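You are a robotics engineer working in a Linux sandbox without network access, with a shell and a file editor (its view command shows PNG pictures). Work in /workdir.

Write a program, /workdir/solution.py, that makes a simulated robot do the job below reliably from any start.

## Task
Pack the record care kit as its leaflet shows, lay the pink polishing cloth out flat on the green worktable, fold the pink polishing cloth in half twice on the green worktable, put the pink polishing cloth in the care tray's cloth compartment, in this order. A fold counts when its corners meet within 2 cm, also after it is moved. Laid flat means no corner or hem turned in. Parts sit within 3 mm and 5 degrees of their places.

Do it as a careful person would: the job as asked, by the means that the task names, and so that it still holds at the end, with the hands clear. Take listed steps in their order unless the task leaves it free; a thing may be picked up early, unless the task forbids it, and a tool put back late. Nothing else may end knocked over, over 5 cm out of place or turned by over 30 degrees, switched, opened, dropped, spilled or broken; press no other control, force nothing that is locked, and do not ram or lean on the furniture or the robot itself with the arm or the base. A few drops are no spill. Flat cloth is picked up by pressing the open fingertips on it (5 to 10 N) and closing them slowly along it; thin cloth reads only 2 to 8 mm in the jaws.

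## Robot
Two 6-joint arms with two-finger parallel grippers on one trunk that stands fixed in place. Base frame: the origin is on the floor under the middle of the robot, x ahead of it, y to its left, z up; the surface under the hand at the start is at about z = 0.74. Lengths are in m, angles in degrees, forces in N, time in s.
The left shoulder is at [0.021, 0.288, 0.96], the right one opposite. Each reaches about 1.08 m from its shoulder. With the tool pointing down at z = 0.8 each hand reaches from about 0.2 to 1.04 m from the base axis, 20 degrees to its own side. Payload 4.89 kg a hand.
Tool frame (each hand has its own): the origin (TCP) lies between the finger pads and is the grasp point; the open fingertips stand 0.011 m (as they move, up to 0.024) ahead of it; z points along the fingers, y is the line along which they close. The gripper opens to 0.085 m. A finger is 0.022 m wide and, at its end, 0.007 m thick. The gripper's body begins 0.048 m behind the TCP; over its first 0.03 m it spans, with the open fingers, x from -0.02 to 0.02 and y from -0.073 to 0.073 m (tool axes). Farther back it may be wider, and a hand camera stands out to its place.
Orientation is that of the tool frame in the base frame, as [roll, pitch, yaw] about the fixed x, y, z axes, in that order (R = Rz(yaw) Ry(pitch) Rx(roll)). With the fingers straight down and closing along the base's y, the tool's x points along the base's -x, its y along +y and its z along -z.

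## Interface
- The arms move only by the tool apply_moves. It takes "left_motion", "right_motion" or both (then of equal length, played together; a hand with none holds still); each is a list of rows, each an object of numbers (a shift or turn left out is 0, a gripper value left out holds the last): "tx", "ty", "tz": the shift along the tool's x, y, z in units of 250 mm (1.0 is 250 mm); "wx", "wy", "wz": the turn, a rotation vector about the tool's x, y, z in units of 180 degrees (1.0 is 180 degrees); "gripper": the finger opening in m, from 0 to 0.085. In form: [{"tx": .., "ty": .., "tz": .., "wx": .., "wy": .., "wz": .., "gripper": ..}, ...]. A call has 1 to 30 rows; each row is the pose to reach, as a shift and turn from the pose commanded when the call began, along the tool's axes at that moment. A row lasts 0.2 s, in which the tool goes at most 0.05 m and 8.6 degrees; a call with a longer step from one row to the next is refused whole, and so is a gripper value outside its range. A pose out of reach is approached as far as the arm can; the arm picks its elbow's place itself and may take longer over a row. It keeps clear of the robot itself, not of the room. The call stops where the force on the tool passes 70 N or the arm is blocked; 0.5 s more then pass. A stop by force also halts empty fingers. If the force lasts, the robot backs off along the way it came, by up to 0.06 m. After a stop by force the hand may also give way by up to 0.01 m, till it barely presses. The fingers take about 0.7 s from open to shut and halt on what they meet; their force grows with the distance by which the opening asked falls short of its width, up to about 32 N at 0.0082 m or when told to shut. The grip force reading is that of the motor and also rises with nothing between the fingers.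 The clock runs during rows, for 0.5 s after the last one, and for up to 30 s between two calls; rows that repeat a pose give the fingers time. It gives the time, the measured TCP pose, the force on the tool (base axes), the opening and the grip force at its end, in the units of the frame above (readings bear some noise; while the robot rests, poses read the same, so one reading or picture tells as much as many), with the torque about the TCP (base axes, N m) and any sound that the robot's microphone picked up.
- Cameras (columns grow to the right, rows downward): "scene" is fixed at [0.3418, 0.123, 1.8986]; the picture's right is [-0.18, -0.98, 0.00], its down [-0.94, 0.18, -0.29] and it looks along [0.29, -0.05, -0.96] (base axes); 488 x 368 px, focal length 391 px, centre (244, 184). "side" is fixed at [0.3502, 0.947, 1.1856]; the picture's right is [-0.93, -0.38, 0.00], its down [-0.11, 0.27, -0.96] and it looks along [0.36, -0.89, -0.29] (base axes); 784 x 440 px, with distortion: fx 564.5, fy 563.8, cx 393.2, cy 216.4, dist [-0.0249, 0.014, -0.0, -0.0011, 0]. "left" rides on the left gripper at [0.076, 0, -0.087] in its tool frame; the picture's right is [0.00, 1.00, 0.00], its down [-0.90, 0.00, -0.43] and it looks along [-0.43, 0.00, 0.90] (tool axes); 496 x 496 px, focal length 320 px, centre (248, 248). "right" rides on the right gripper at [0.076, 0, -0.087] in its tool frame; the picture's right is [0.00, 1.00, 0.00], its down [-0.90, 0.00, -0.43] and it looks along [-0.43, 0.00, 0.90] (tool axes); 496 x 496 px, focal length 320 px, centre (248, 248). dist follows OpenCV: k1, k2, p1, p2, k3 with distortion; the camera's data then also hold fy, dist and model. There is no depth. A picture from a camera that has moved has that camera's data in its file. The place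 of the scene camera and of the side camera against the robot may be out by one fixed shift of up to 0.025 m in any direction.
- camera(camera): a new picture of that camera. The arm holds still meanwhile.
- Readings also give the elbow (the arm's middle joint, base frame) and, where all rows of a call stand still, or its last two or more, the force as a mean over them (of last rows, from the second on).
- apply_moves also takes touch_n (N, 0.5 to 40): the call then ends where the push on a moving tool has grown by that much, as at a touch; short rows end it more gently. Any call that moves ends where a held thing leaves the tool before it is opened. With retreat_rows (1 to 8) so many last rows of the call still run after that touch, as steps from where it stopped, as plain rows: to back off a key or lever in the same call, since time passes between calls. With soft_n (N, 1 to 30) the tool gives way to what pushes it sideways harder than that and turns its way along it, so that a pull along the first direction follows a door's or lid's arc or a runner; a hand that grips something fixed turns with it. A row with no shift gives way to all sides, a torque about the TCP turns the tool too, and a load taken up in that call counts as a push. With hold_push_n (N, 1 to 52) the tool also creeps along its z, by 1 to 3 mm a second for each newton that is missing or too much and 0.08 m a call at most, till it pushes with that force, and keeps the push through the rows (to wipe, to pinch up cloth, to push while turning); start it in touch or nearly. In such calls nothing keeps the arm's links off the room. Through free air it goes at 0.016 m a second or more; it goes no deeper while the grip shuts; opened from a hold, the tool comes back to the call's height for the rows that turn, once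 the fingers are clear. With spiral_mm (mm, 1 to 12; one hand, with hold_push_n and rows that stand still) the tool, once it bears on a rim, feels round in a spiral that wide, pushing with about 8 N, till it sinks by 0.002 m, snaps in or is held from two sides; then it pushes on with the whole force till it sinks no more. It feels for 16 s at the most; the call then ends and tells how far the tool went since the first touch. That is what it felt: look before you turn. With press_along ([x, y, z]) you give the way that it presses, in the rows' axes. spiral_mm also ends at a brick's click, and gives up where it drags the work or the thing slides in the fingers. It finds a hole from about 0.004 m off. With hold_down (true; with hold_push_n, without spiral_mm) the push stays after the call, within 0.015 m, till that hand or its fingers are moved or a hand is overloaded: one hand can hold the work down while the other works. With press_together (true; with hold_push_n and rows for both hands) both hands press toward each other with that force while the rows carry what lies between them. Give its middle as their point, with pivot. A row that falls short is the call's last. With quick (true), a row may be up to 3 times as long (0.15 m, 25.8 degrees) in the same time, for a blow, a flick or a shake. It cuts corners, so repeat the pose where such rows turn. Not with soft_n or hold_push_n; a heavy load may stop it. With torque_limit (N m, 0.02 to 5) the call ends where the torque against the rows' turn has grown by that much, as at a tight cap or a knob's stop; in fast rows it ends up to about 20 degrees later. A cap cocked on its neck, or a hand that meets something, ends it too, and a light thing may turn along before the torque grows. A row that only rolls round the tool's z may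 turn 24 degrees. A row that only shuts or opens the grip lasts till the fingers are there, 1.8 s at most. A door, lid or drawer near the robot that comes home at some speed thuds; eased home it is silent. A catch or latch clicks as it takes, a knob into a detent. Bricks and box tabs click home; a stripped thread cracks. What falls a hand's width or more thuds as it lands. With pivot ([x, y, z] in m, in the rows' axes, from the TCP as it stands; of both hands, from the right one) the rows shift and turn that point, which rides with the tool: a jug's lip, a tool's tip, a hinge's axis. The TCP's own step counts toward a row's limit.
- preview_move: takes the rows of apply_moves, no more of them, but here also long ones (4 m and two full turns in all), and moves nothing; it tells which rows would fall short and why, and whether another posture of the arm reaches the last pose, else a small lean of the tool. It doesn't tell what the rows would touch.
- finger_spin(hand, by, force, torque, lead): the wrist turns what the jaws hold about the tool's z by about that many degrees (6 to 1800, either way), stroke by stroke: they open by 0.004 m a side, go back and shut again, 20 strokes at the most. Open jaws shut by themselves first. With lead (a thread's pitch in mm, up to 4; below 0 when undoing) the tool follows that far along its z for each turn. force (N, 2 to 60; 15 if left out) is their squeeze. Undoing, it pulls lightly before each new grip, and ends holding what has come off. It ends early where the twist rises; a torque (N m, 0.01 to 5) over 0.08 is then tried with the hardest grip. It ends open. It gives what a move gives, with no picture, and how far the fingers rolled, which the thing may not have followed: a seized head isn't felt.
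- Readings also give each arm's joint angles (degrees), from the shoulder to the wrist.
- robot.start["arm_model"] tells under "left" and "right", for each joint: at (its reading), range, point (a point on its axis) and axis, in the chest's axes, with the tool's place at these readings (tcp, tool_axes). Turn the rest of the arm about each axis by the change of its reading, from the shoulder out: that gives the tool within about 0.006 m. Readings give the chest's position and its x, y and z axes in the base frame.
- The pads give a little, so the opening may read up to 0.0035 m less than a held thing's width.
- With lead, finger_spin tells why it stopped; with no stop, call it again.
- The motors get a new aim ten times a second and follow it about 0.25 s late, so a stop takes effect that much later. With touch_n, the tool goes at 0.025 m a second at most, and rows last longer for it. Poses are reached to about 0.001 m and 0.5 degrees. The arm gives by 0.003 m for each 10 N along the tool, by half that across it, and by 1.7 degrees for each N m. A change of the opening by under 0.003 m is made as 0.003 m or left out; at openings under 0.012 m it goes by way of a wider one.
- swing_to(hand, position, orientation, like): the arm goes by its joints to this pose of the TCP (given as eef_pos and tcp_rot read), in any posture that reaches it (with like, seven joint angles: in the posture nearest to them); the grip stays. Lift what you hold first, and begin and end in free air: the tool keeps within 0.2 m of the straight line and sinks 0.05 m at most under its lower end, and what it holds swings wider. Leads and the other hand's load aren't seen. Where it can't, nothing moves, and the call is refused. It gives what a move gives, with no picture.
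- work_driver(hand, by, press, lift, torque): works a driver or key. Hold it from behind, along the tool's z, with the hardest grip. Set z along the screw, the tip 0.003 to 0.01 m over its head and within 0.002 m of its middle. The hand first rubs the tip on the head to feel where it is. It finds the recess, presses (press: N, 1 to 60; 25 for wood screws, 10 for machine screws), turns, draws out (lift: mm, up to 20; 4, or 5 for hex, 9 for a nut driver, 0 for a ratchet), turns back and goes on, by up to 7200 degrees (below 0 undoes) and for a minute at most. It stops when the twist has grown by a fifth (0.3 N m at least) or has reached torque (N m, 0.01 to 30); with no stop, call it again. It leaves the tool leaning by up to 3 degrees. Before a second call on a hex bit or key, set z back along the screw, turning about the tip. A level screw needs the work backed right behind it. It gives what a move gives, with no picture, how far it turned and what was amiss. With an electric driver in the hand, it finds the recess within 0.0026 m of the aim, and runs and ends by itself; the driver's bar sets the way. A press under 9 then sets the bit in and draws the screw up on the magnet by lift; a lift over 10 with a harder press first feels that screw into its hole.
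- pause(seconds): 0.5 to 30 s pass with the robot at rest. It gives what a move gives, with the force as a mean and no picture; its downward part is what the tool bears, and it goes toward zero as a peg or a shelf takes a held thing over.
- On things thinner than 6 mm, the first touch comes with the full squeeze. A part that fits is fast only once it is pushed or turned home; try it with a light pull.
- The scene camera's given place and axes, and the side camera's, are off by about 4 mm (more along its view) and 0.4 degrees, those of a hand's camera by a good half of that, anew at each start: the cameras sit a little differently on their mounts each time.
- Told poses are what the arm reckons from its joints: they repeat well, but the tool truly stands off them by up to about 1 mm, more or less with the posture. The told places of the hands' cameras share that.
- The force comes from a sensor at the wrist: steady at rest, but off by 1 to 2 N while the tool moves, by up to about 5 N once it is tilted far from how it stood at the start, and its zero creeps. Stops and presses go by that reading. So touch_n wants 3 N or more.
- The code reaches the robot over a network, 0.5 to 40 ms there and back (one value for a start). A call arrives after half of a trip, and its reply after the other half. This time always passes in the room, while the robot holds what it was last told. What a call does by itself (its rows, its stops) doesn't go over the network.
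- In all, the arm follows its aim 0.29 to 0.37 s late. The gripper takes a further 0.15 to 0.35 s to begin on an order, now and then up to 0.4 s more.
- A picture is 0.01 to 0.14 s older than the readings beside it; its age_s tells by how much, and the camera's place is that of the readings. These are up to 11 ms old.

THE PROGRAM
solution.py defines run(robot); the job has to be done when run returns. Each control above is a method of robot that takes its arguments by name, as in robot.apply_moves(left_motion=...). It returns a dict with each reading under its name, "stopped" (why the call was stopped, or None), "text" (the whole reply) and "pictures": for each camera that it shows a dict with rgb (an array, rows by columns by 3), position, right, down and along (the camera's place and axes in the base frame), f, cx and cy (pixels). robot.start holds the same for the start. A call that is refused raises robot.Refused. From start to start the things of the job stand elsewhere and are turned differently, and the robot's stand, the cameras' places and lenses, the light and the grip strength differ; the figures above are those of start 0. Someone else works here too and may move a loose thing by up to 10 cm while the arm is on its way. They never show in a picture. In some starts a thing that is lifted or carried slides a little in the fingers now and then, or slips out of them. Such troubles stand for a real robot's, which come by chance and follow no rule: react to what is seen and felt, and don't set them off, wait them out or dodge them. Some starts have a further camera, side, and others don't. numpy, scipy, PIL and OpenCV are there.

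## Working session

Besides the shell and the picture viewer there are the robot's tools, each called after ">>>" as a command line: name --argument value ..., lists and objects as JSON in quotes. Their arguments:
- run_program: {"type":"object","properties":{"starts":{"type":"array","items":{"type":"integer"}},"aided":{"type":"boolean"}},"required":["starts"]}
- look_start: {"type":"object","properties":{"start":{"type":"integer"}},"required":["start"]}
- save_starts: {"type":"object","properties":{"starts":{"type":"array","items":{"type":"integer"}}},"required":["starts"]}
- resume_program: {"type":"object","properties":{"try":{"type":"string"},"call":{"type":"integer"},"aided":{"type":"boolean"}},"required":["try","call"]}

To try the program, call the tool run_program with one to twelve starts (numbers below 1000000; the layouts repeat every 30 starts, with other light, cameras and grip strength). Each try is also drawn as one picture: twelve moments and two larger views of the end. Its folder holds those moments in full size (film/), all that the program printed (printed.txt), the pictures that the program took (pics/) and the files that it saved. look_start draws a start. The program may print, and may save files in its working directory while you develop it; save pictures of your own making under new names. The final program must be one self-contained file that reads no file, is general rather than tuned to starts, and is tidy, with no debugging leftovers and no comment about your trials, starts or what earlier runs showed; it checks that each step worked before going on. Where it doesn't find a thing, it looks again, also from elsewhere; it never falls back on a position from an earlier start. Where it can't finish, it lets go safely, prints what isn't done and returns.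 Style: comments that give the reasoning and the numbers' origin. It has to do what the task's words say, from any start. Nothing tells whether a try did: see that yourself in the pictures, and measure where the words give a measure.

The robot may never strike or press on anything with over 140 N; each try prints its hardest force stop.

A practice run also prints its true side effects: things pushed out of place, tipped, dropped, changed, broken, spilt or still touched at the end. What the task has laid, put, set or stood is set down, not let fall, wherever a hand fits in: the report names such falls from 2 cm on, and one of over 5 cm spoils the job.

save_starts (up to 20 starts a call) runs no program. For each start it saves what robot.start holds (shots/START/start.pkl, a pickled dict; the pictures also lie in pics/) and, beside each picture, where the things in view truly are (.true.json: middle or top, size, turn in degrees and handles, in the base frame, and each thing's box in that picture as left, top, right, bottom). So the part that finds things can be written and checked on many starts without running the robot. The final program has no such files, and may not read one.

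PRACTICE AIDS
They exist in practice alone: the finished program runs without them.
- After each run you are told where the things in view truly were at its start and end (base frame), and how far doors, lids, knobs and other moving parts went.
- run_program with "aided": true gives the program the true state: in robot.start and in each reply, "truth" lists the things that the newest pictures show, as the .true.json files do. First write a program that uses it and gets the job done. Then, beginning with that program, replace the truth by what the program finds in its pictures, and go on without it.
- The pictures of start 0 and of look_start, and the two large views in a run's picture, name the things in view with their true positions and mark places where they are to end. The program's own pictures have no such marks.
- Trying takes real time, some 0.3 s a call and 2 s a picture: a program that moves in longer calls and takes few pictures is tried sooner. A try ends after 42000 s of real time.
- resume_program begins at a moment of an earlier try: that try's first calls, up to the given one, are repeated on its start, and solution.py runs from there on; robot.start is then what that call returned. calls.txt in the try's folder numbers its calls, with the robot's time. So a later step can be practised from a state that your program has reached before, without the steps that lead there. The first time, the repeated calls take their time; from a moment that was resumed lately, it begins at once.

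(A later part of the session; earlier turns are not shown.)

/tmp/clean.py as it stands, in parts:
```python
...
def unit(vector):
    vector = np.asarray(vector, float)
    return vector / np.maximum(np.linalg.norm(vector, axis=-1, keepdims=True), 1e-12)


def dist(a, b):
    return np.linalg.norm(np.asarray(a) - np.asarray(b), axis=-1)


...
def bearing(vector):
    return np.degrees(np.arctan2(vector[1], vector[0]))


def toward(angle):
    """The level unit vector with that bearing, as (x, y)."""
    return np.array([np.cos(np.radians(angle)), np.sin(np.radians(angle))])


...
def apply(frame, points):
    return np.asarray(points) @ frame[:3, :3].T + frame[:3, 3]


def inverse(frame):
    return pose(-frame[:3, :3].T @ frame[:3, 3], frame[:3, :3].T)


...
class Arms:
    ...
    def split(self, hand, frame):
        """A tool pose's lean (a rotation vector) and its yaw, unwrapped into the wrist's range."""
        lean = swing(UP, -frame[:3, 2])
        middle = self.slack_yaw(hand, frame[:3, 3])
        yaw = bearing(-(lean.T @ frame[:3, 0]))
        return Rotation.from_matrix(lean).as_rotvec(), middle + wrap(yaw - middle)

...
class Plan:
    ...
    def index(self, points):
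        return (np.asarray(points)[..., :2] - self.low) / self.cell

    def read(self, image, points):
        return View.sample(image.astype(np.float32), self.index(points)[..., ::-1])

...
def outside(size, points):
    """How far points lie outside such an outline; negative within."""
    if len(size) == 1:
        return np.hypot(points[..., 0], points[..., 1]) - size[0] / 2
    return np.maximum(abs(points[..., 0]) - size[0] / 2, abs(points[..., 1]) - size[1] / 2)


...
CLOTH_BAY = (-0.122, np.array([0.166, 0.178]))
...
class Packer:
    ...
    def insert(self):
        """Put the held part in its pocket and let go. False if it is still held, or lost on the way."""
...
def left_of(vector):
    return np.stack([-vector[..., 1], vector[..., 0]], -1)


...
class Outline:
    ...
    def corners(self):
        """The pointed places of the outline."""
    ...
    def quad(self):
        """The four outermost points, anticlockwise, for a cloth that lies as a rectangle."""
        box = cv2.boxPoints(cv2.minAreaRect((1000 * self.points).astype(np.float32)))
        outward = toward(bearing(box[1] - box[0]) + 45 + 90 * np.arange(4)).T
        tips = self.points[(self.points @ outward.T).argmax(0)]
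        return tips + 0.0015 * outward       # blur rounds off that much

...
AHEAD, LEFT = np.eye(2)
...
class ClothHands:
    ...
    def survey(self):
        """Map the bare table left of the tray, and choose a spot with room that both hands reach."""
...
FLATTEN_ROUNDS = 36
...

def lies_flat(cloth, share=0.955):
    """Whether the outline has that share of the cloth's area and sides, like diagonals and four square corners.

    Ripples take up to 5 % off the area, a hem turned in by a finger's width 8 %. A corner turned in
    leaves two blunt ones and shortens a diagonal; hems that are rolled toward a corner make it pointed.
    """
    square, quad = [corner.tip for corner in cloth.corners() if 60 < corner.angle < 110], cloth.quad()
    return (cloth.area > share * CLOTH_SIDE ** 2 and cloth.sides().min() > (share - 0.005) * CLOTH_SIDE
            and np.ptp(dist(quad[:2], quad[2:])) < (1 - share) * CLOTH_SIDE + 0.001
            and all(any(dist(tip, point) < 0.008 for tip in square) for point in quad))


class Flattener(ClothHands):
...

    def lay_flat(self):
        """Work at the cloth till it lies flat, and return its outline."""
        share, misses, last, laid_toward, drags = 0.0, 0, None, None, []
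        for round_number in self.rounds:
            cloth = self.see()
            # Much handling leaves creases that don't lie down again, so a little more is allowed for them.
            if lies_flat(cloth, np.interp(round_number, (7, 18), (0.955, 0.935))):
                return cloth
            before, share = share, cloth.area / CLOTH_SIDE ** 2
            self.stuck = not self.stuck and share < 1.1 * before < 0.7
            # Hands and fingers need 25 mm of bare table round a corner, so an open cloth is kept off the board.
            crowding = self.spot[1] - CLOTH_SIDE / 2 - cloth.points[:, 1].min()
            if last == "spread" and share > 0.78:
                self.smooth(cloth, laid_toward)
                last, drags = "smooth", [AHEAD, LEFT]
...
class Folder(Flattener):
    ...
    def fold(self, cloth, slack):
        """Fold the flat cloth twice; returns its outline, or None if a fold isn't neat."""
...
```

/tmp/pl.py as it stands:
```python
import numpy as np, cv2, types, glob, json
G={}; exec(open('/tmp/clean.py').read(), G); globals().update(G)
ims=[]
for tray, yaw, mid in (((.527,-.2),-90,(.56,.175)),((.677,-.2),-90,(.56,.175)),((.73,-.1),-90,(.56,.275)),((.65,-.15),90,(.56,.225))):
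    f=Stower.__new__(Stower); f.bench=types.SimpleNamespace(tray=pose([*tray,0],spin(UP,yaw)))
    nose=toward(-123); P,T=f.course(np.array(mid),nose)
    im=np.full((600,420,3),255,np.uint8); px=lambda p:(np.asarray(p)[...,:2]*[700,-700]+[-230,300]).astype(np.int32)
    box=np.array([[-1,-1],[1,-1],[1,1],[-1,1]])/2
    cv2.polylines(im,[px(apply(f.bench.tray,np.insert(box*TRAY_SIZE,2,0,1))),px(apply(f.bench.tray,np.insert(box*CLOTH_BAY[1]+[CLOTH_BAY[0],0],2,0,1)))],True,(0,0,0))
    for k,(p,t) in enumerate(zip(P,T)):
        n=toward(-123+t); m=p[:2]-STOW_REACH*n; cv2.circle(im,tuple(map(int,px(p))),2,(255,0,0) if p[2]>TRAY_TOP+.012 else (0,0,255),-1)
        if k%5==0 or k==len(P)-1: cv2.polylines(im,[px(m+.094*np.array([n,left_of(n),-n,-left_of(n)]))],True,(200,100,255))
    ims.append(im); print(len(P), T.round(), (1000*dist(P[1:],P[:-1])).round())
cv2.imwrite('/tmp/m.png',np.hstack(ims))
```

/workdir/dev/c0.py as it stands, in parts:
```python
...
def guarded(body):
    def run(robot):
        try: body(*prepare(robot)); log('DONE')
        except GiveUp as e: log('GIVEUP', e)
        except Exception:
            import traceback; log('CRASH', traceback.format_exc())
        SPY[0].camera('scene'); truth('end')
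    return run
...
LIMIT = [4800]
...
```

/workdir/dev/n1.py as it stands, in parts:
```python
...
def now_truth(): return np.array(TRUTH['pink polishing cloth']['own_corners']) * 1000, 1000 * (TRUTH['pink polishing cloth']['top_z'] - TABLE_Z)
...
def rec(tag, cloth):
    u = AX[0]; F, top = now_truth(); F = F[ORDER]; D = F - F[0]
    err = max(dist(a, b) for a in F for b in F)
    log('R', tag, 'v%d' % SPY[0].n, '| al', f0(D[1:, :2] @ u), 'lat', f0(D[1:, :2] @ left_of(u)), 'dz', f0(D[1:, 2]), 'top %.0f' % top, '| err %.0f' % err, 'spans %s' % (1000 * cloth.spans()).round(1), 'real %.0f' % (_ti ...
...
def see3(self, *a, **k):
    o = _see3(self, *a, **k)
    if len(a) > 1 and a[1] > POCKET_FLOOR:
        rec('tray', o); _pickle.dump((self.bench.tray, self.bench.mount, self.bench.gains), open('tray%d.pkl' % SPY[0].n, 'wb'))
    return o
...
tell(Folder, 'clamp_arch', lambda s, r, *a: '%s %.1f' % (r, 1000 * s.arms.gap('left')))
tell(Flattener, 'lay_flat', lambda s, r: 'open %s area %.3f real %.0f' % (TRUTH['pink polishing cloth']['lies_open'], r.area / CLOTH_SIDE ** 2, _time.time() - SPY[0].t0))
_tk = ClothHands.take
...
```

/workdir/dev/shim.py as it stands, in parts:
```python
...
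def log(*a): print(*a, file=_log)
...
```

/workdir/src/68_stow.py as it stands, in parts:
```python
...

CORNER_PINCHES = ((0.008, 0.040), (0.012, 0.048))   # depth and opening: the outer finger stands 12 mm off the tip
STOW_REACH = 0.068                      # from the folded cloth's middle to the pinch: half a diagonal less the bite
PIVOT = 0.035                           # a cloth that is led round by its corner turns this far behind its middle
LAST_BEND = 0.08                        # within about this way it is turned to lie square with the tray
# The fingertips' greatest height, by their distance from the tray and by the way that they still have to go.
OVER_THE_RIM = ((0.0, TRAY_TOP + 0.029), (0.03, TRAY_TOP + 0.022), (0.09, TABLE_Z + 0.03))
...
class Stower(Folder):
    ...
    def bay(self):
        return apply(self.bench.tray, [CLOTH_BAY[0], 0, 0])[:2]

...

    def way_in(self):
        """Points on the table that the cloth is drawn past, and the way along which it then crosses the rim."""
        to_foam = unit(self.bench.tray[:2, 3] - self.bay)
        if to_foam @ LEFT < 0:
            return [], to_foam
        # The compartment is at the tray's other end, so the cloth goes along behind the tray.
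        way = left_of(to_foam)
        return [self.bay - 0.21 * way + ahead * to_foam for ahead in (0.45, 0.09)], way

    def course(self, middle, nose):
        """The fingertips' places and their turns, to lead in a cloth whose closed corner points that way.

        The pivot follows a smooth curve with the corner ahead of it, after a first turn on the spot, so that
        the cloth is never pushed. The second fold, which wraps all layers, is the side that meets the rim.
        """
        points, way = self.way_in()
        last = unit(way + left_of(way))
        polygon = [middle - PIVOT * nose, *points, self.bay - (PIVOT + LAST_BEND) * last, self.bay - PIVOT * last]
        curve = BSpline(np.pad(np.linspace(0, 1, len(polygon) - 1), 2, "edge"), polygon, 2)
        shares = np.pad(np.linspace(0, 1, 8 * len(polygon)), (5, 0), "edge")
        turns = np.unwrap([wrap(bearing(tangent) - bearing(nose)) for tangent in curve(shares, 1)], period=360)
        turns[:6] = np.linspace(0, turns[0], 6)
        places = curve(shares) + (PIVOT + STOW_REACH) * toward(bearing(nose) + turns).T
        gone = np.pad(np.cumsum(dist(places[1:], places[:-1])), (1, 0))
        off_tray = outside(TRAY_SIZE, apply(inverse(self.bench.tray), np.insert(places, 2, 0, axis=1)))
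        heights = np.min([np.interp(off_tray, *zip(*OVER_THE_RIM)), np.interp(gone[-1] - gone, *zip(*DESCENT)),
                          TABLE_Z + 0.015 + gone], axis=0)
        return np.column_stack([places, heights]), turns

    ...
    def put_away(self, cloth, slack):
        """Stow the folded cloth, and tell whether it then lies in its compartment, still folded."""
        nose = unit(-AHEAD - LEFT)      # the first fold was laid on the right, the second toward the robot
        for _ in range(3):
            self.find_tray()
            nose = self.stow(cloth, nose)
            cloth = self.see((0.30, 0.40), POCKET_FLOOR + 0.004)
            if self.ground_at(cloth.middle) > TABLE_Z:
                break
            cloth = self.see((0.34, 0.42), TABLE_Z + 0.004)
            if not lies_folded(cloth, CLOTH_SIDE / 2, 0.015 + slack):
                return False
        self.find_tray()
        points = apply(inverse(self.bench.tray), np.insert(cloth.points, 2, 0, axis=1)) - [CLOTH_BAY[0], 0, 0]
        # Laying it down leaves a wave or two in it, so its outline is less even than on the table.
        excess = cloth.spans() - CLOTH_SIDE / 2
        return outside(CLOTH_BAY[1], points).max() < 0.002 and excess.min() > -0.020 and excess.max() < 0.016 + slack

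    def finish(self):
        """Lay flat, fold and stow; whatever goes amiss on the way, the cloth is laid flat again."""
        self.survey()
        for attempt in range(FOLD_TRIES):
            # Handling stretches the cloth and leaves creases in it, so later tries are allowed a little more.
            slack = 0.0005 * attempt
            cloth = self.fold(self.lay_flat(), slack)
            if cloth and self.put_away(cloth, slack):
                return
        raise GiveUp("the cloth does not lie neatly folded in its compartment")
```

View /tmp/m.png

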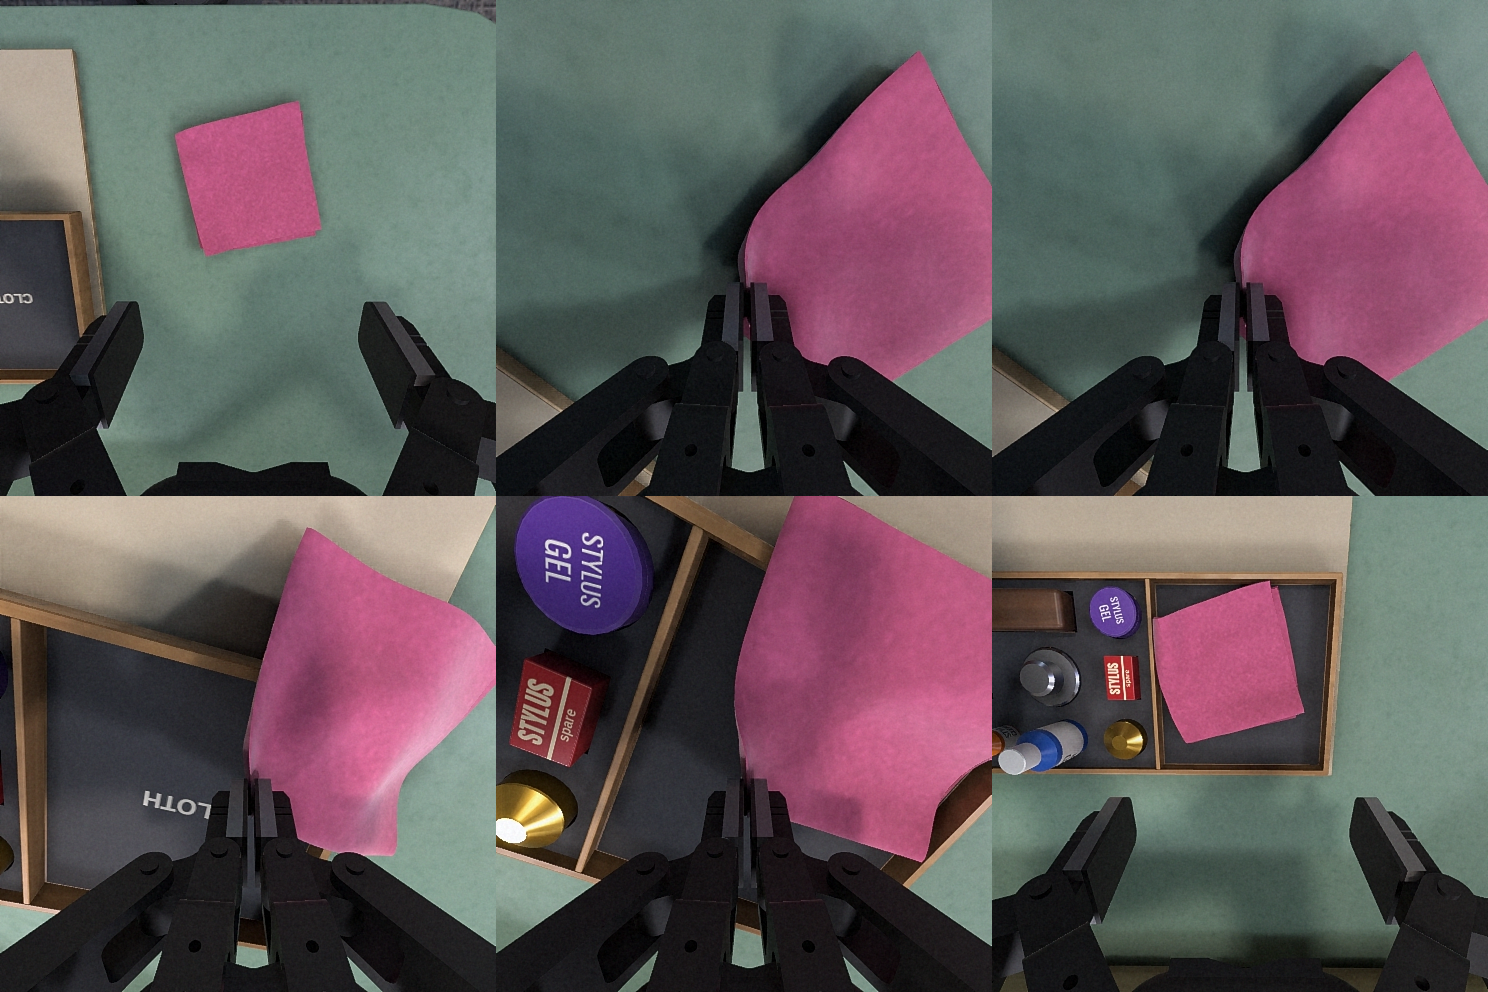

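```bash
cd /workdir; grep "^CLOTH" runs/083_start1021/log.txt | cut -c1-150; sed -n 1,200p dev/c0.py | grep -n "def guarded" -A45
```

```text
CLOTH start 603,263,8 609,255,4 611,258,2 598,259,1 open 0.28 top 23 d 11 4 13 9 x 11 12
CLOTH s 603,263,8 609,255,4 611,258,2 598,259,1 open 0.28 top 23 d 11 4 13 9 x 11 12
CLOTH taken 597,257,7 604,249,4 606,253,2 593,253,1 open 0.26 top 26 d 11 5 13 8 x 11 12
CLOTH closed 597,257,7 604,249,4 606,253,2 593,253,1 open 0.26 top 26 d 11 5 13 8 x 11 12
CLOTH drag 550,67,4 560,69,3 558,72,1 553,61,1 open 0.23 top 72 d 10 4 12 7 x 10 11
CLOTH drag 555,-11,41 564,-4,41 562,-2,34 558,-12,32 open 0.26 top 59 d 11 8 11 10 x 13 13
CLOTH letgo 589,-55,30 593,-47,20 590,-46,17 589,-55,16 open 0.26 top 47 d 13 4 9 14 x 16 10
CLOTH tray 589,-55,30 593,-47,20 590,-46,17 589,-55,16 open 0.26 top 47 d 13 4 9 14 x 16 10
50:def guarded(body):
51-    def run(robot):
52-        try: body(*prepare(robot)); log('DONE')
53-        except GiveUp as e: log('GIVEUP', e)
54-        except Exception:
55-            import traceback; log('CRASH', traceback.format_exc())
56-        SPY[0].camera('scene'); truth('end')
57-    return run
58-def cheat():
59-    """Corner chances and pairs from the truth."""
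60-    def worth(self, c): return (1.0 if dist(LAST[:, :2], c.tip).min() < 0.009 else 0.3 if who(c.tip) != '-' else 0.05) * c.chance * 0.4 ** sum(dist(c.tip, p) < 0.04 for p in self.tried)
61-    Flattener.worth = worth
62-    old = Flattener.pairs
63-    def pairs(self, cloth, corners):
64-        odd = lambda a, b: (dist(LAST[:, :2], a.tip).argmin() - dist(LAST[:, :2], b.tip).argmin()) % 2
65-        return sorted([(w * (1 if odd(a, b) else 0.05), a, b) for w, a, b in old(self, cloth, corners)], key=lambda e: -e[0])
66-    Flattener.pairs = pairs
67-LIMIT = [4800]
68-_see2 = ClothHands.see
69-def see2(self, *a, **k):
70-    if _time.time() - SPY[0].t0 > LIMIT[0] and SPY[0].tag.startswith('lay_flat'):
71-        _see2(self, *a, **k); raise GiveUp('dev time')
72-    return _see2(self, *a, **k)
73-ClothHands.see = see2
```

```bash
cd /workdir; python - <<'E'
p='src/68_stow.py'; s=open(p).read()
a=s.index('CORNER_PINCHES ='); b=s.index('# The fingertips\' greatest')
s=s[:a]+'''CORNER_PINCHES = ((0.008, 0.040), (0.012, 0.048))   # depth and opening: the outer finger stands 12 mm off the tip
STOW_REACH = 0.073                      # from the folded cloth's middle to the pinch: half a diagonal less the bite
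TRAIL = 0.103                           # a cloth that is led round by its corner turns this far behind the pinch
LAST_BEND = 0.04                        # the last stretch, on which it is turned to lie square with the tray
'''+s[b:]
a=s.index('    def way_in'); b=s.index('        curve = BSpline')
s=s[:a]+'''    def way_in(self):
        """Points that the cloth is drawn past, the way across the rim, and the angle to it at which it is led last."""
        to_foam = unit(self.bench.tray[:2, 3] - self.bay)
        if to_foam @ LEFT < 0:
            # Of the 45 degrees, the rim does a part: it holds back the far side, while the near one passes by.
            return [self.bay - 0.17 * to_foam - 0.045 * left_of(to_foam)], to_foam, 32
        # The compartment is at the tray's other end, so the cloth goes along behind the tray.
        way = left_of(to_foam)
        return [self.bay - 0.21 * way + ahead * to_foam for ahead in (0.45, 0.07)], way, 45

    def course(self, middle, nose):
        """The fingertips' places and their turns, to lead in a cloth whose closed corner points that way.

        The cloth follows a smooth curve with the corner ahead of it, after a first turn on the spot, so that
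        it is never pushed. The second fold, which wraps all layers, is the side that ends across the way.
        """
        points, way, angle = self.way_in()
        end, last = self.bay + STOW_REACH * unit(way + left_of(way)), toward(bearing(way) + angle)
        polygon = [middle + (STOW_REACH - TRAIL) * nose, *points, end - (TRAIL + LAST_BEND) * last, end - TRAIL * last]
'''+s[b:]
s=s.replace("places = curve(shares) + (PIVOT + STOW_REACH) * toward","places = curve(shares) + TRAIL * toward").replace("np.linspace(0, 1, 8 * len(polygon))","np.linspace(0, 1, 6 * len(polygon))")
s=s.replace("return outside(CLOTH_BAY[1], points).max() < 0.002 and","# A corner that leans on the rim seems to reach over it by up to 10 mm.\n        return outside(CLOTH_BAY[1], points).max() < 0.010 and")
open(p,'w').write(s)

p='src/64_flatten.py'; s=open(p).read()
s=s.replace('''def lies_flat(cloth, share=0.955):
    """Whether the outline has that share of the cloth's area and sides, like diagonals and four square corners.
''','''def lies_flat(cloth, share, creased):
    """Whether the outline has that share of the cloth's area and sides, like diagonals and four square corners.
''').replace('''hems that are rolled toward a corner make it pointed.
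    """''','''hems that are rolled toward a corner make it pointed.
    So do the creases of earlier folds; with those, the corners' angles tell nothing.
    """''').replace('''            and all(any(dist(tip, point) < 0.008 for tip in square) for point in quad))''','''            and (creased or all(any(dist(tip, point) < 0.008 for tip in square) for point in quad)))''')
s=s.replace('''    def lay_flat(self):
''','''    def lay_flat(self, folded_before):
''').replace('''            if lies_flat(cloth, np.interp(round_number, (7, 18), (0.955, 0.935))):''','''            needed = np.interp(round_number, (7, 18, FLATTEN_ROUNDS), (0.955, 0.935, 0.925))
            if lies_flat(cloth, needed, folded_before and round_number > 14):''')
open(p,'w').write(s)
p='src/68_stow.py'; s=open(p).read()
s=s.replace("self.lay_flat(), slack","self.lay_flat(attempt > 0), slack"); open(p,'w').write(s)
p='dev/n1.py'; s=open(p).read()
s=s.replace("lambda s, r: 'open","lambda s, r, *a: 'open")
s=s.replace("        rec('tray', o);","""        L = lambda P: apply(inverse(self.bench.tray), np.insert(P, 2, 0, axis=1))[:, :2] - [CLOTH_BAY[0], 0]
        Q = L(o.quad()); d = Q[1] - Q[0] + Q[2] - Q[3]
        log('R lie turn %.0f' % ((bearing(d) + 45) % 90 - 45), 'mid', (1000 * Q.mean(0)).round(), 'over %.0f' % (1000 * outside(CLOTH_BAY[1], L(o.points)).max()), 'tail', (1000 * L(now_truth()[0][:, :2] / 1000).mean(0)).round(), 'z', (now_truth()[0][:, 2] - 755).round(), 'bay', self.bay.round(2))
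        rec('tray', o);""")
open(p,'w').write(s)
E
grep -n "lies_flat\|lay_flat" src/*.py dev/c0.py dev/n*.py dev/mock2.py | cut -c1-170; sed -n 1,49p dev/c0.py | cut -c1-220; cat src/*.py > /tmp/clean.py; python /tmp/pl.py
```

```text
src/64_flatten.py:20:def lies_flat(cloth, share, creased):
src/64_flatten.py:213:    def lay_flat(self, folded_before):
src/64_flatten.py:220:            if lies_flat(cloth, needed, folded_before and round_number > 14):
src/68_stow.py:115:            cloth = self.fold(self.lay_flat(attempt > 0), slack)
dev/c0.py:12:    log('  OUT sides', (dist(q, np.roll(q, -1, 0)) * 1000).round(), 'span', (1000 * o.spans()).round(), 'area %.3f' % (o.area / CLOTH_SIDE ** 2), 'FLAT' * bo
dev/c0.py:35:trace(Flattener, 'smooth', 'spread', 'pull', 'draw', 'lay_flat', enter=True); trace(Folder, 'fold_once', 'fold_twice', enter=True); trace(Stower, 'stow', 'pu
dev/c0.py:70:    if _time.time() - SPY[0].t0 > LIMIT[0] and SPY[0].tag.startswith('lay_flat'):
dev/n1.py:48:tell(Flattener, 'lay_flat', lambda s, r, *a: 'open %s area %.3f real %.0f' % (TRUTH['pink polishing cloth']['lies_open'], r.area / CLOTH_SIDE ** 2, _time.tim
def truth(tag):
    t = TRUTH.get('pink polishing cloth')
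    if not t: return np.zeros((4, 3))
    C = np.array(t['own_corners']); d = lambda i, j: '%.0f' % (1000 * dist(C[i], C[j]))
    log('CLOTH', tag, *['%.0f,%.0f,%.0f' % tuple((c - [0, 0, TABLE_Z]) * 1000) for c in C], 'open', t['lies_open'], 'top %.0f' % (1000 * (t['top_z'] - TABLE_Z)), 'd', d(0, 1), d(1, 2), d(2, 3), d(3, 0), 'x', d(0, 2), d(1
LAST = np.zeros((4, 3))
def who(tip):
    d = dist(LAST[:, :2], tip); return '*%d' % d.argmin() if d.min() < 0.015 else '-'
_see = ClothHands.see
def see(self, *a, **k):
    o = _see(self, *a, **k); C = truth('see'); q = o.quad()
    log('  OUT sides', (dist(q, np.roll(q, -1, 0)) * 1000).round(), 'span', (1000 * o.spans()).round(), 'area %.3f' % (o.area / CLOTH_SIDE ** 2), 'FLAT' * bool(lies_flat(o)), o.real.all(), *['%.0f,%.0f:%.2f%s' % (*c.tip 
    return o
ClothHands.see = see
_lg = ClothHands.let_go
def lg(self, *hands, **kw):
    SPY[0].camera('scene'); truth('letgo'); _lg(self, *hands, **kw)
ClothHands.let_go = lg
_dr = ClothHands.drape
def dr(self, hands, *a, **kw):
    SPY[0].camera('side' if 'side' in SPY[0].start.get('pictures', {'side': 1}) else 'scene'); truth('hanging')
    log('  GRIP', *['%s:%s/%.0f' % (h[0], dist(LAST, self.tip(h)).argmin(), 1000 * dist(LAST, self.tip(h)).min()) for h in hands], '%.0f' % (1000 * dist(*map(self.tip, HANDS))), a[0])
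    return _dr(self, hands, *a, **kw)
ClothHands.drape = dr
_pi = ClothHands.close
def pi(self, hands, **k):
    g = {h: self.arms.gap(h) for h in hands}; _pi(self, hands, **k)
    if SPY[0].tag.startswith(('fold_twice', 'stow')): SPY[0].camera(list(hands)[0]); truth('taken')
    log('  PINCH', *['%s %.0f,%.0f g%.0f lean%.0f -> %.1f;' % (h[0], *self.tip(h)[:2] * 1000, g[h] * 1000, np.hypot(*self.lean(h)), 1000 * self.arms.gap(h)) for h in hands])
ClothHands.close = pi
_su = ClothHands.survey
def su(self):
    _su(self); log('SPOT', self.spot, self.far_x, TRUTH.get('green worktable', {}).get('top'))
ClothHands.survey = su
trace(Flattener, 'smooth', 'spread', 'pull', 'draw', 'lay_flat', enter=True); trace(Folder, 'fold_once', 'fold_twice', enter=True); trace(Stower, 'stow', 'put_away', enter=True); trace(ClothHands, 'take', 'drape')

def prepare(robot):
    """Stock, the two parts left of the board, survey."""
    r = Spy(robot); SPY.append(r); bench = Bench(r)
    bench.take_stock(); _pickle.dump((bench.mount, bench.tray), open('mount.pkl', 'wb'))
    if not _os.environ.get('NOPACK'):
        packer = Packer(bench)
        for part in [p for p in KIT if TN[p.name].startswith(('silver', 'blue'))]:
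            for k in range(1, 5):
                if part not in bench.packed and (part not in bench.loose or part.middle(bench.loose[part])[1] > bench.tray[1, 3] + 0.12 or k > 1): packer.pack(part, k)
    f = Stower(bench); return r, f
def variant(n, salt=0):
    import zlib
    return zlib.crc32(repr((salt, SPY[0].start['pictures']['scene']['rgb'][::40, ::40].sum())).encode()) % n
29 [ 0. -2. -3. -5. -6. -8. -7. -5. -3. -0.  3.  6. 10. 15. 22. 30. 39. 45.
 47. 48. 50. 51. 53. 55. 57. 59. 61. 63. 65.] [ 4.  4.  4.  4.  4. 24. 24. 22. 21. 19. 18. 16. 16. 16. 18. 20. 14.  9.
  9.  9. 10.  9.  9.  9.  9.  9.  9.  9.]
29 [ 0. 12. 24. 36. 48. 60. 60. 59. 58. 57. 56. 55. 54. 53. 51. 49. 46. 45.
 47. 48. 50. 51. 53. 55. 57. 59. 61. 63. 65.] [26. 22. 22. 22. 22. 21. 21. 20. 19. 17. 16. 14. 13. 12. 12. 11.  9.  9.
  9.  9. 10.  9.  9.  9.  9.  9.  9.  9.]
29 [ 0. 16. 31. 47. 63. 78. 77. 76. 75. 73. 71. 69. 67. 64. 60. 55. 49. 45.
 47. 48. 50. 51. 53. 55. 57. 59. 61. 63. 65.] [32. 28. 28. 28. 28. 26. 25. 24. 22. 21. 18. 17. 16. 15. 15. 15. 11.  9.
  9.  9. 10.  9.  9.  9.  9.  9.  9.  9.]
35 [  0.  22.  43.  65.  87. 109. 105. 100.  94.  87.  79.  70.  59.  49.
  39.  32.  29.  25.  21.  15.   7.  -3. -16. -30. -45. -48. -46. -44.
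 -41. -38. -34. -30. -25. -19. -12.] [42. 39. 39. 39. 39. 58. 54. 50. 46. 43. 42. 41. 41. 41. 41. 37. 33. 30.
 28. 28. 28. 29. 31. 31. 18. 16. 15. 14. 14. 15. 15. 15. 15. 16.]
```

View /tmp/m.png

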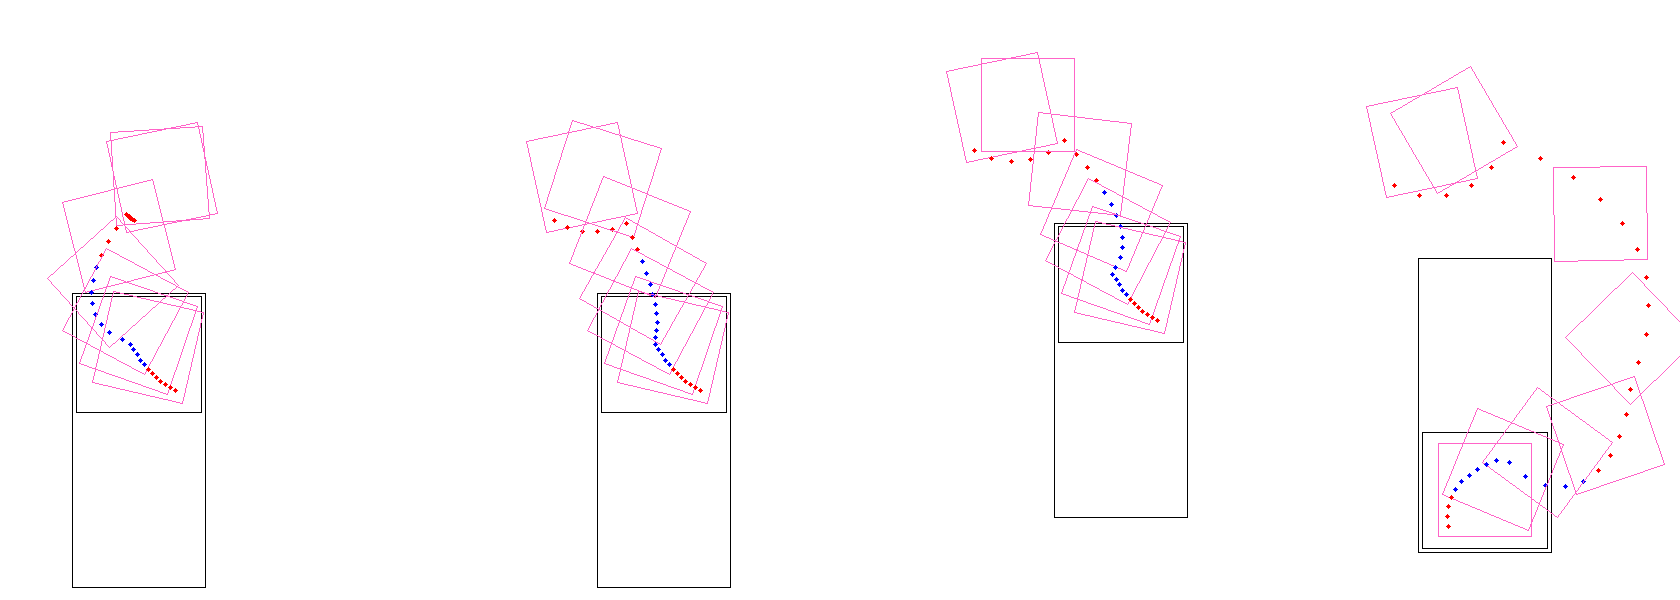

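```bash
cd /workdir; sed -i 's/0.17 \* to_foam - 0.045 \* left_of/0.17 * to_foam - 0.04 * left_of/' src/68_stow.py; sed -i 's/bool(lies_flat(o))/bool(lies_flat(o, .955, False))/' dev/c0.py; cat > dev/n3.py <<'E'
LIMIT[0] = 560
def body(r, f):
    f.survey()
    for k in range(2):
        cloth = f.fold(f.lay_flat(k > 0), 0.002)
        if cloth: f.put_away(cloth, 0); break
run = guarded(body)
E
dev/build.sh dev/c0.py dev/n1.py dev/n3.py && python dev/mock2.py 0 | tail -12 | cut -c1-200; python - <<'E'
import glob,re,collections
T=collections.defaultdict(list); X={}
for d in sorted(glob.glob('/workdir/runs/07[0-5]_*')):
    try: s=open(d+'/log.txt').read()
    except: continue
    n=int(d.split('start')[1])%30; m=re.search(r'R lay_flat open \S+ area \S+ real (\d+)',s); T[n].append(int(m.group(1)) if m else None)
    m=re.search(r'SPOT .*\[([\d.]+), (-[\d.]+), 0.74\]',s)
    if m: X[n]=m.groups()
for n in sorted(T): print(n,X.get(n),T[n])
E
ls runs | grep -o 'start9[0-9][0-9]' | sort -u | tr '\n' ' '
```

```text
0 sim time 192 max stretch 0.949
min stretch 0.26 least hand distance 0.017
0 ('0.72', '-0.18') [778, None, None, None, None]
1 ('0.72', '-0.18') [None, None]
2 ('0.77', '-0.13') [297, 491]
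3 ('0.72', '-0.13') [None]
4 ('0.62', '-0.08') [None, None]
5 ('0.62', '-0.13') [258, 449]
6 ('0.57', '-0.18') [None, None]
7 ('0.72', '-0.08') [313]
8 ('0.62', '-0.18') [336]
9 ('0.62', '-0.23') [344]
10 ('0.67', '-0.23') [1377, 509, 723]
11 ('0.62', '-0.23') [310]
12 ('0.57', '-0.13') [382]
13 ('0.67', '-0.23') [None, None, 332]
14 ('0.62', '-0.18') [447]
15 ('0.67', '-0.23') [305]
16 ('0.77', '-0.18') [None, None, None, None, None, 623]
17 ('0.57', '-0.23') [743, None, 597, None, None, None]
18 ('0.62', '-0.18') [200]
19 ('0.67', '-0.08') [292]
20 ('0.77', '-0.18') [None, None]
21 ('0.72', '-0.13') [None]
22 ('0.67', '-0.18') [799, 656, None, 353, 569]
23 ('0.62', '-0.28') [310]
24 ('0.67', '-0.23') [280, 355, None]
25 ('0.67', '-0.18') [271]
26 ('0.62', '-0.23') [336]
27 ('0.67', '-0.18') [350]
28 ('0.67', '-0.13') [290, 322]
29 ('0.62', '-0.28') [334]
start900 start907 start909 start911 start913 start914 start916 start917 start918 start922 start923 start924 start926 start927 start929 start930 start932 start940 start943 start946 start947 start952 start954 start960 start962 start965 start968 start970 start972 start975 start976 start977 start979 start982 start985 start988 
```

```bash
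cd /workdir; grep -n "^R\|CRASH\|GIVEUP\|DONE\|Error" log.txt /tmp/log.txt dev/log.txt 2>/dev/null | cut -c1-200 | tail -15; tail -8 solution.py
```

```text
trace(Packer, 'pack', enter=True); trace(Packer, 'pick', 'insert', 'set_down', 'all_seated')
LIMIT[0] = 560
def body(r, f):
    f.survey()
    for k in range(2):
        cloth = f.fold(f.lay_flat(k > 0), 0.002)
        if cloth: f.put_away(cloth, 0); break
run = guarded(body)
```

```bash
cd /workdir; grep -n "chdir\|log.txt" dev/mock2.py dev/*.py | head; tail -25 dev/mock2.py | cut -c1-220; find /tmp /workdir -name log.txt -mmin -3 | xargs ls -la
```

```text
dev/mock2.py:4:n=int(sys.argv[1]) if len(sys.argv)>1 else 0; r=Robot(n); T={t['name']:t for t in r.truth}; os.makedirs('/tmp/mock',exist_ok=True); os.chdir('/tmp/mock')
dev/base1.py:11:_log=open('log.txt','w',buffering=1)
dev/colstat.py:3:sys.path.insert(0,'/workdir'); import os; os.chdir('/workdir')
dev/cs.py:5:    out=[];pic=None;L=open(f'/workdir/runs/{run}/log.txt').read().split('\n')
dev/cs4.py:9:for run in sorted(f for r in sys.argv[1:] for f in glob.glob(f'/workdir/runs/{r}_start*/log.txt')):
dev/d2.py:5:    L=open(d+'/log.txt').read().split('\n')
dev/de.py:6:    for l in open(d+'/log.txt'):
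dev/dl.py:4:    L=open(d+'/log.txt').read().split('\n')
dev/fp.py:11:    m=re.search(r'SPOT \[\s*([-\d.]+)\s+([-\d.]+)',open(d+'/log.txt').read()); land=np.array([float(m[1]),float(m[2])])-[.10,.11] if m else np.array([.48,.1])
dev/gp.py:3:  for f in sorted(glob.glob(f'/workdir/runs/{pre}_start*/log.txt')):
    a=s.landing; d=G['unit'](C[2]-a); l=G['left_of'](d); b=a+.25*d
    return np.array([a,a+.05*d-.05*l,b-.05*d-.05*l,b,b-.05*d+.05*l,(a+b)/2+.16*l,a+.05*d+.05*l])
F=G['Stower']; R=lambda a:G['spin'](G['UP'],a)[:2,:2].T; W=[0]
def wiped(s,*a): W[0]+=1; return s.spot+sq*([.118,.122] if W[0]<4 else .128)
after(F,'pull',pulled); after(F,'smooth',wiped); after(F,'spread',wiped); after(F,'fold_once',lambda s,*a:s.place+(sq*[.128,.064])@R(15)); after(F,'stow',lambda s,*a:s.place+sq*.064); after(F,'fold_twice',lambda s,*a:s.p
HE=[0]
def he(view,near,out):
    HE[0]+=1; l=G['left_of'](out); h=.128 if HE[0]%2 else .11; return np.array([near-h*l,near+h*l])-(0 if HE[0]%2 else .012)*out
G['hem_ends']=he
ST=[]; MS=[]; HD=[1]; pl=G['Arms'].play
def play(self,tracks,*a,**k):
    for h,t in tracks.items():
        m=max(self.stretch(h,f) for f in t); ST.append(round(m,3))
        if m>.99: G['log']('OVERSTRETCH',h,m)
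    if G['SPY'][0].tag.startswith('fold_twice'):
        from scipy.spatial import cKDTree
        n=len(next(iter(tracks.values()))); gr=(a[0] if a else k.get('grip')) or {}
        for i in range(n):
            P=[G['apply'](tracks[h][i] if h in tracks else self.aim[h],G['hand_points'](round(max(self.gap(h),gr[h] if isinstance(gr.get(h),float) else 0),3))) for h in ('left','right')]
            HD.append(cKDTree(P[0]).query(P[1])[0].min()); MS.extend(round(self.stretch(h,t[i]),2) for h,t in tracks.items())
        G['log']('HD',round(min(HD[-n:]),3))
    return pl(self,tracks,*a,**k)
G['Arms'].play=play
os.environ['NOPACK']='1'; G['run'](r); print(n,'sim time',round(r.t),'max stretch',max(ST))
print('min stretch',min(MS),'least hand distance',round(min(HD),3))
-rw-r--r-- 1 agent agent 22172 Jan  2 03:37 /tmp/mock/log.txtfind: ‘/tmp/line_io_timeout_responses/own’: Permission denied
find: ‘/tmp/bash_tool_9fa74546-7f6d-4a99-85ba-c94c4efcb57d’: Permission denied
```

```bash
grep "^R\|CRASH\|GIVEUP\|DONE\|Error" /tmp/mock/log.txt | cut -c1-200 | tail -15
```

```text
R lay_flat open 0.26 area 1.012 real 1
R strip True v15 far   26  181 near  110   74 top 53 spans [129. 257.] real 1
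R raise_arch [  3. -12.] gap 3.4
R clamp_arch True 3.4
R quarter True v20 | al   26  -16 -126 lat  181  113   39 dz    0    0   31 top 53 | err 210 spans [127.8 128.3] real 1
R stowgrip True 3.4
R lie turn -0 mid [0. 0.] over -19 tail [-381.  106.] z [-14. -14. -14.  17.] bay [ 0.68 -0.08]
R tray v24 | al   26  -16 -126 lat  181  113   39 dz    0    0   31 top 53 | err 210 spans [128.8 128.9] real 1
R put_away True
DONE
```

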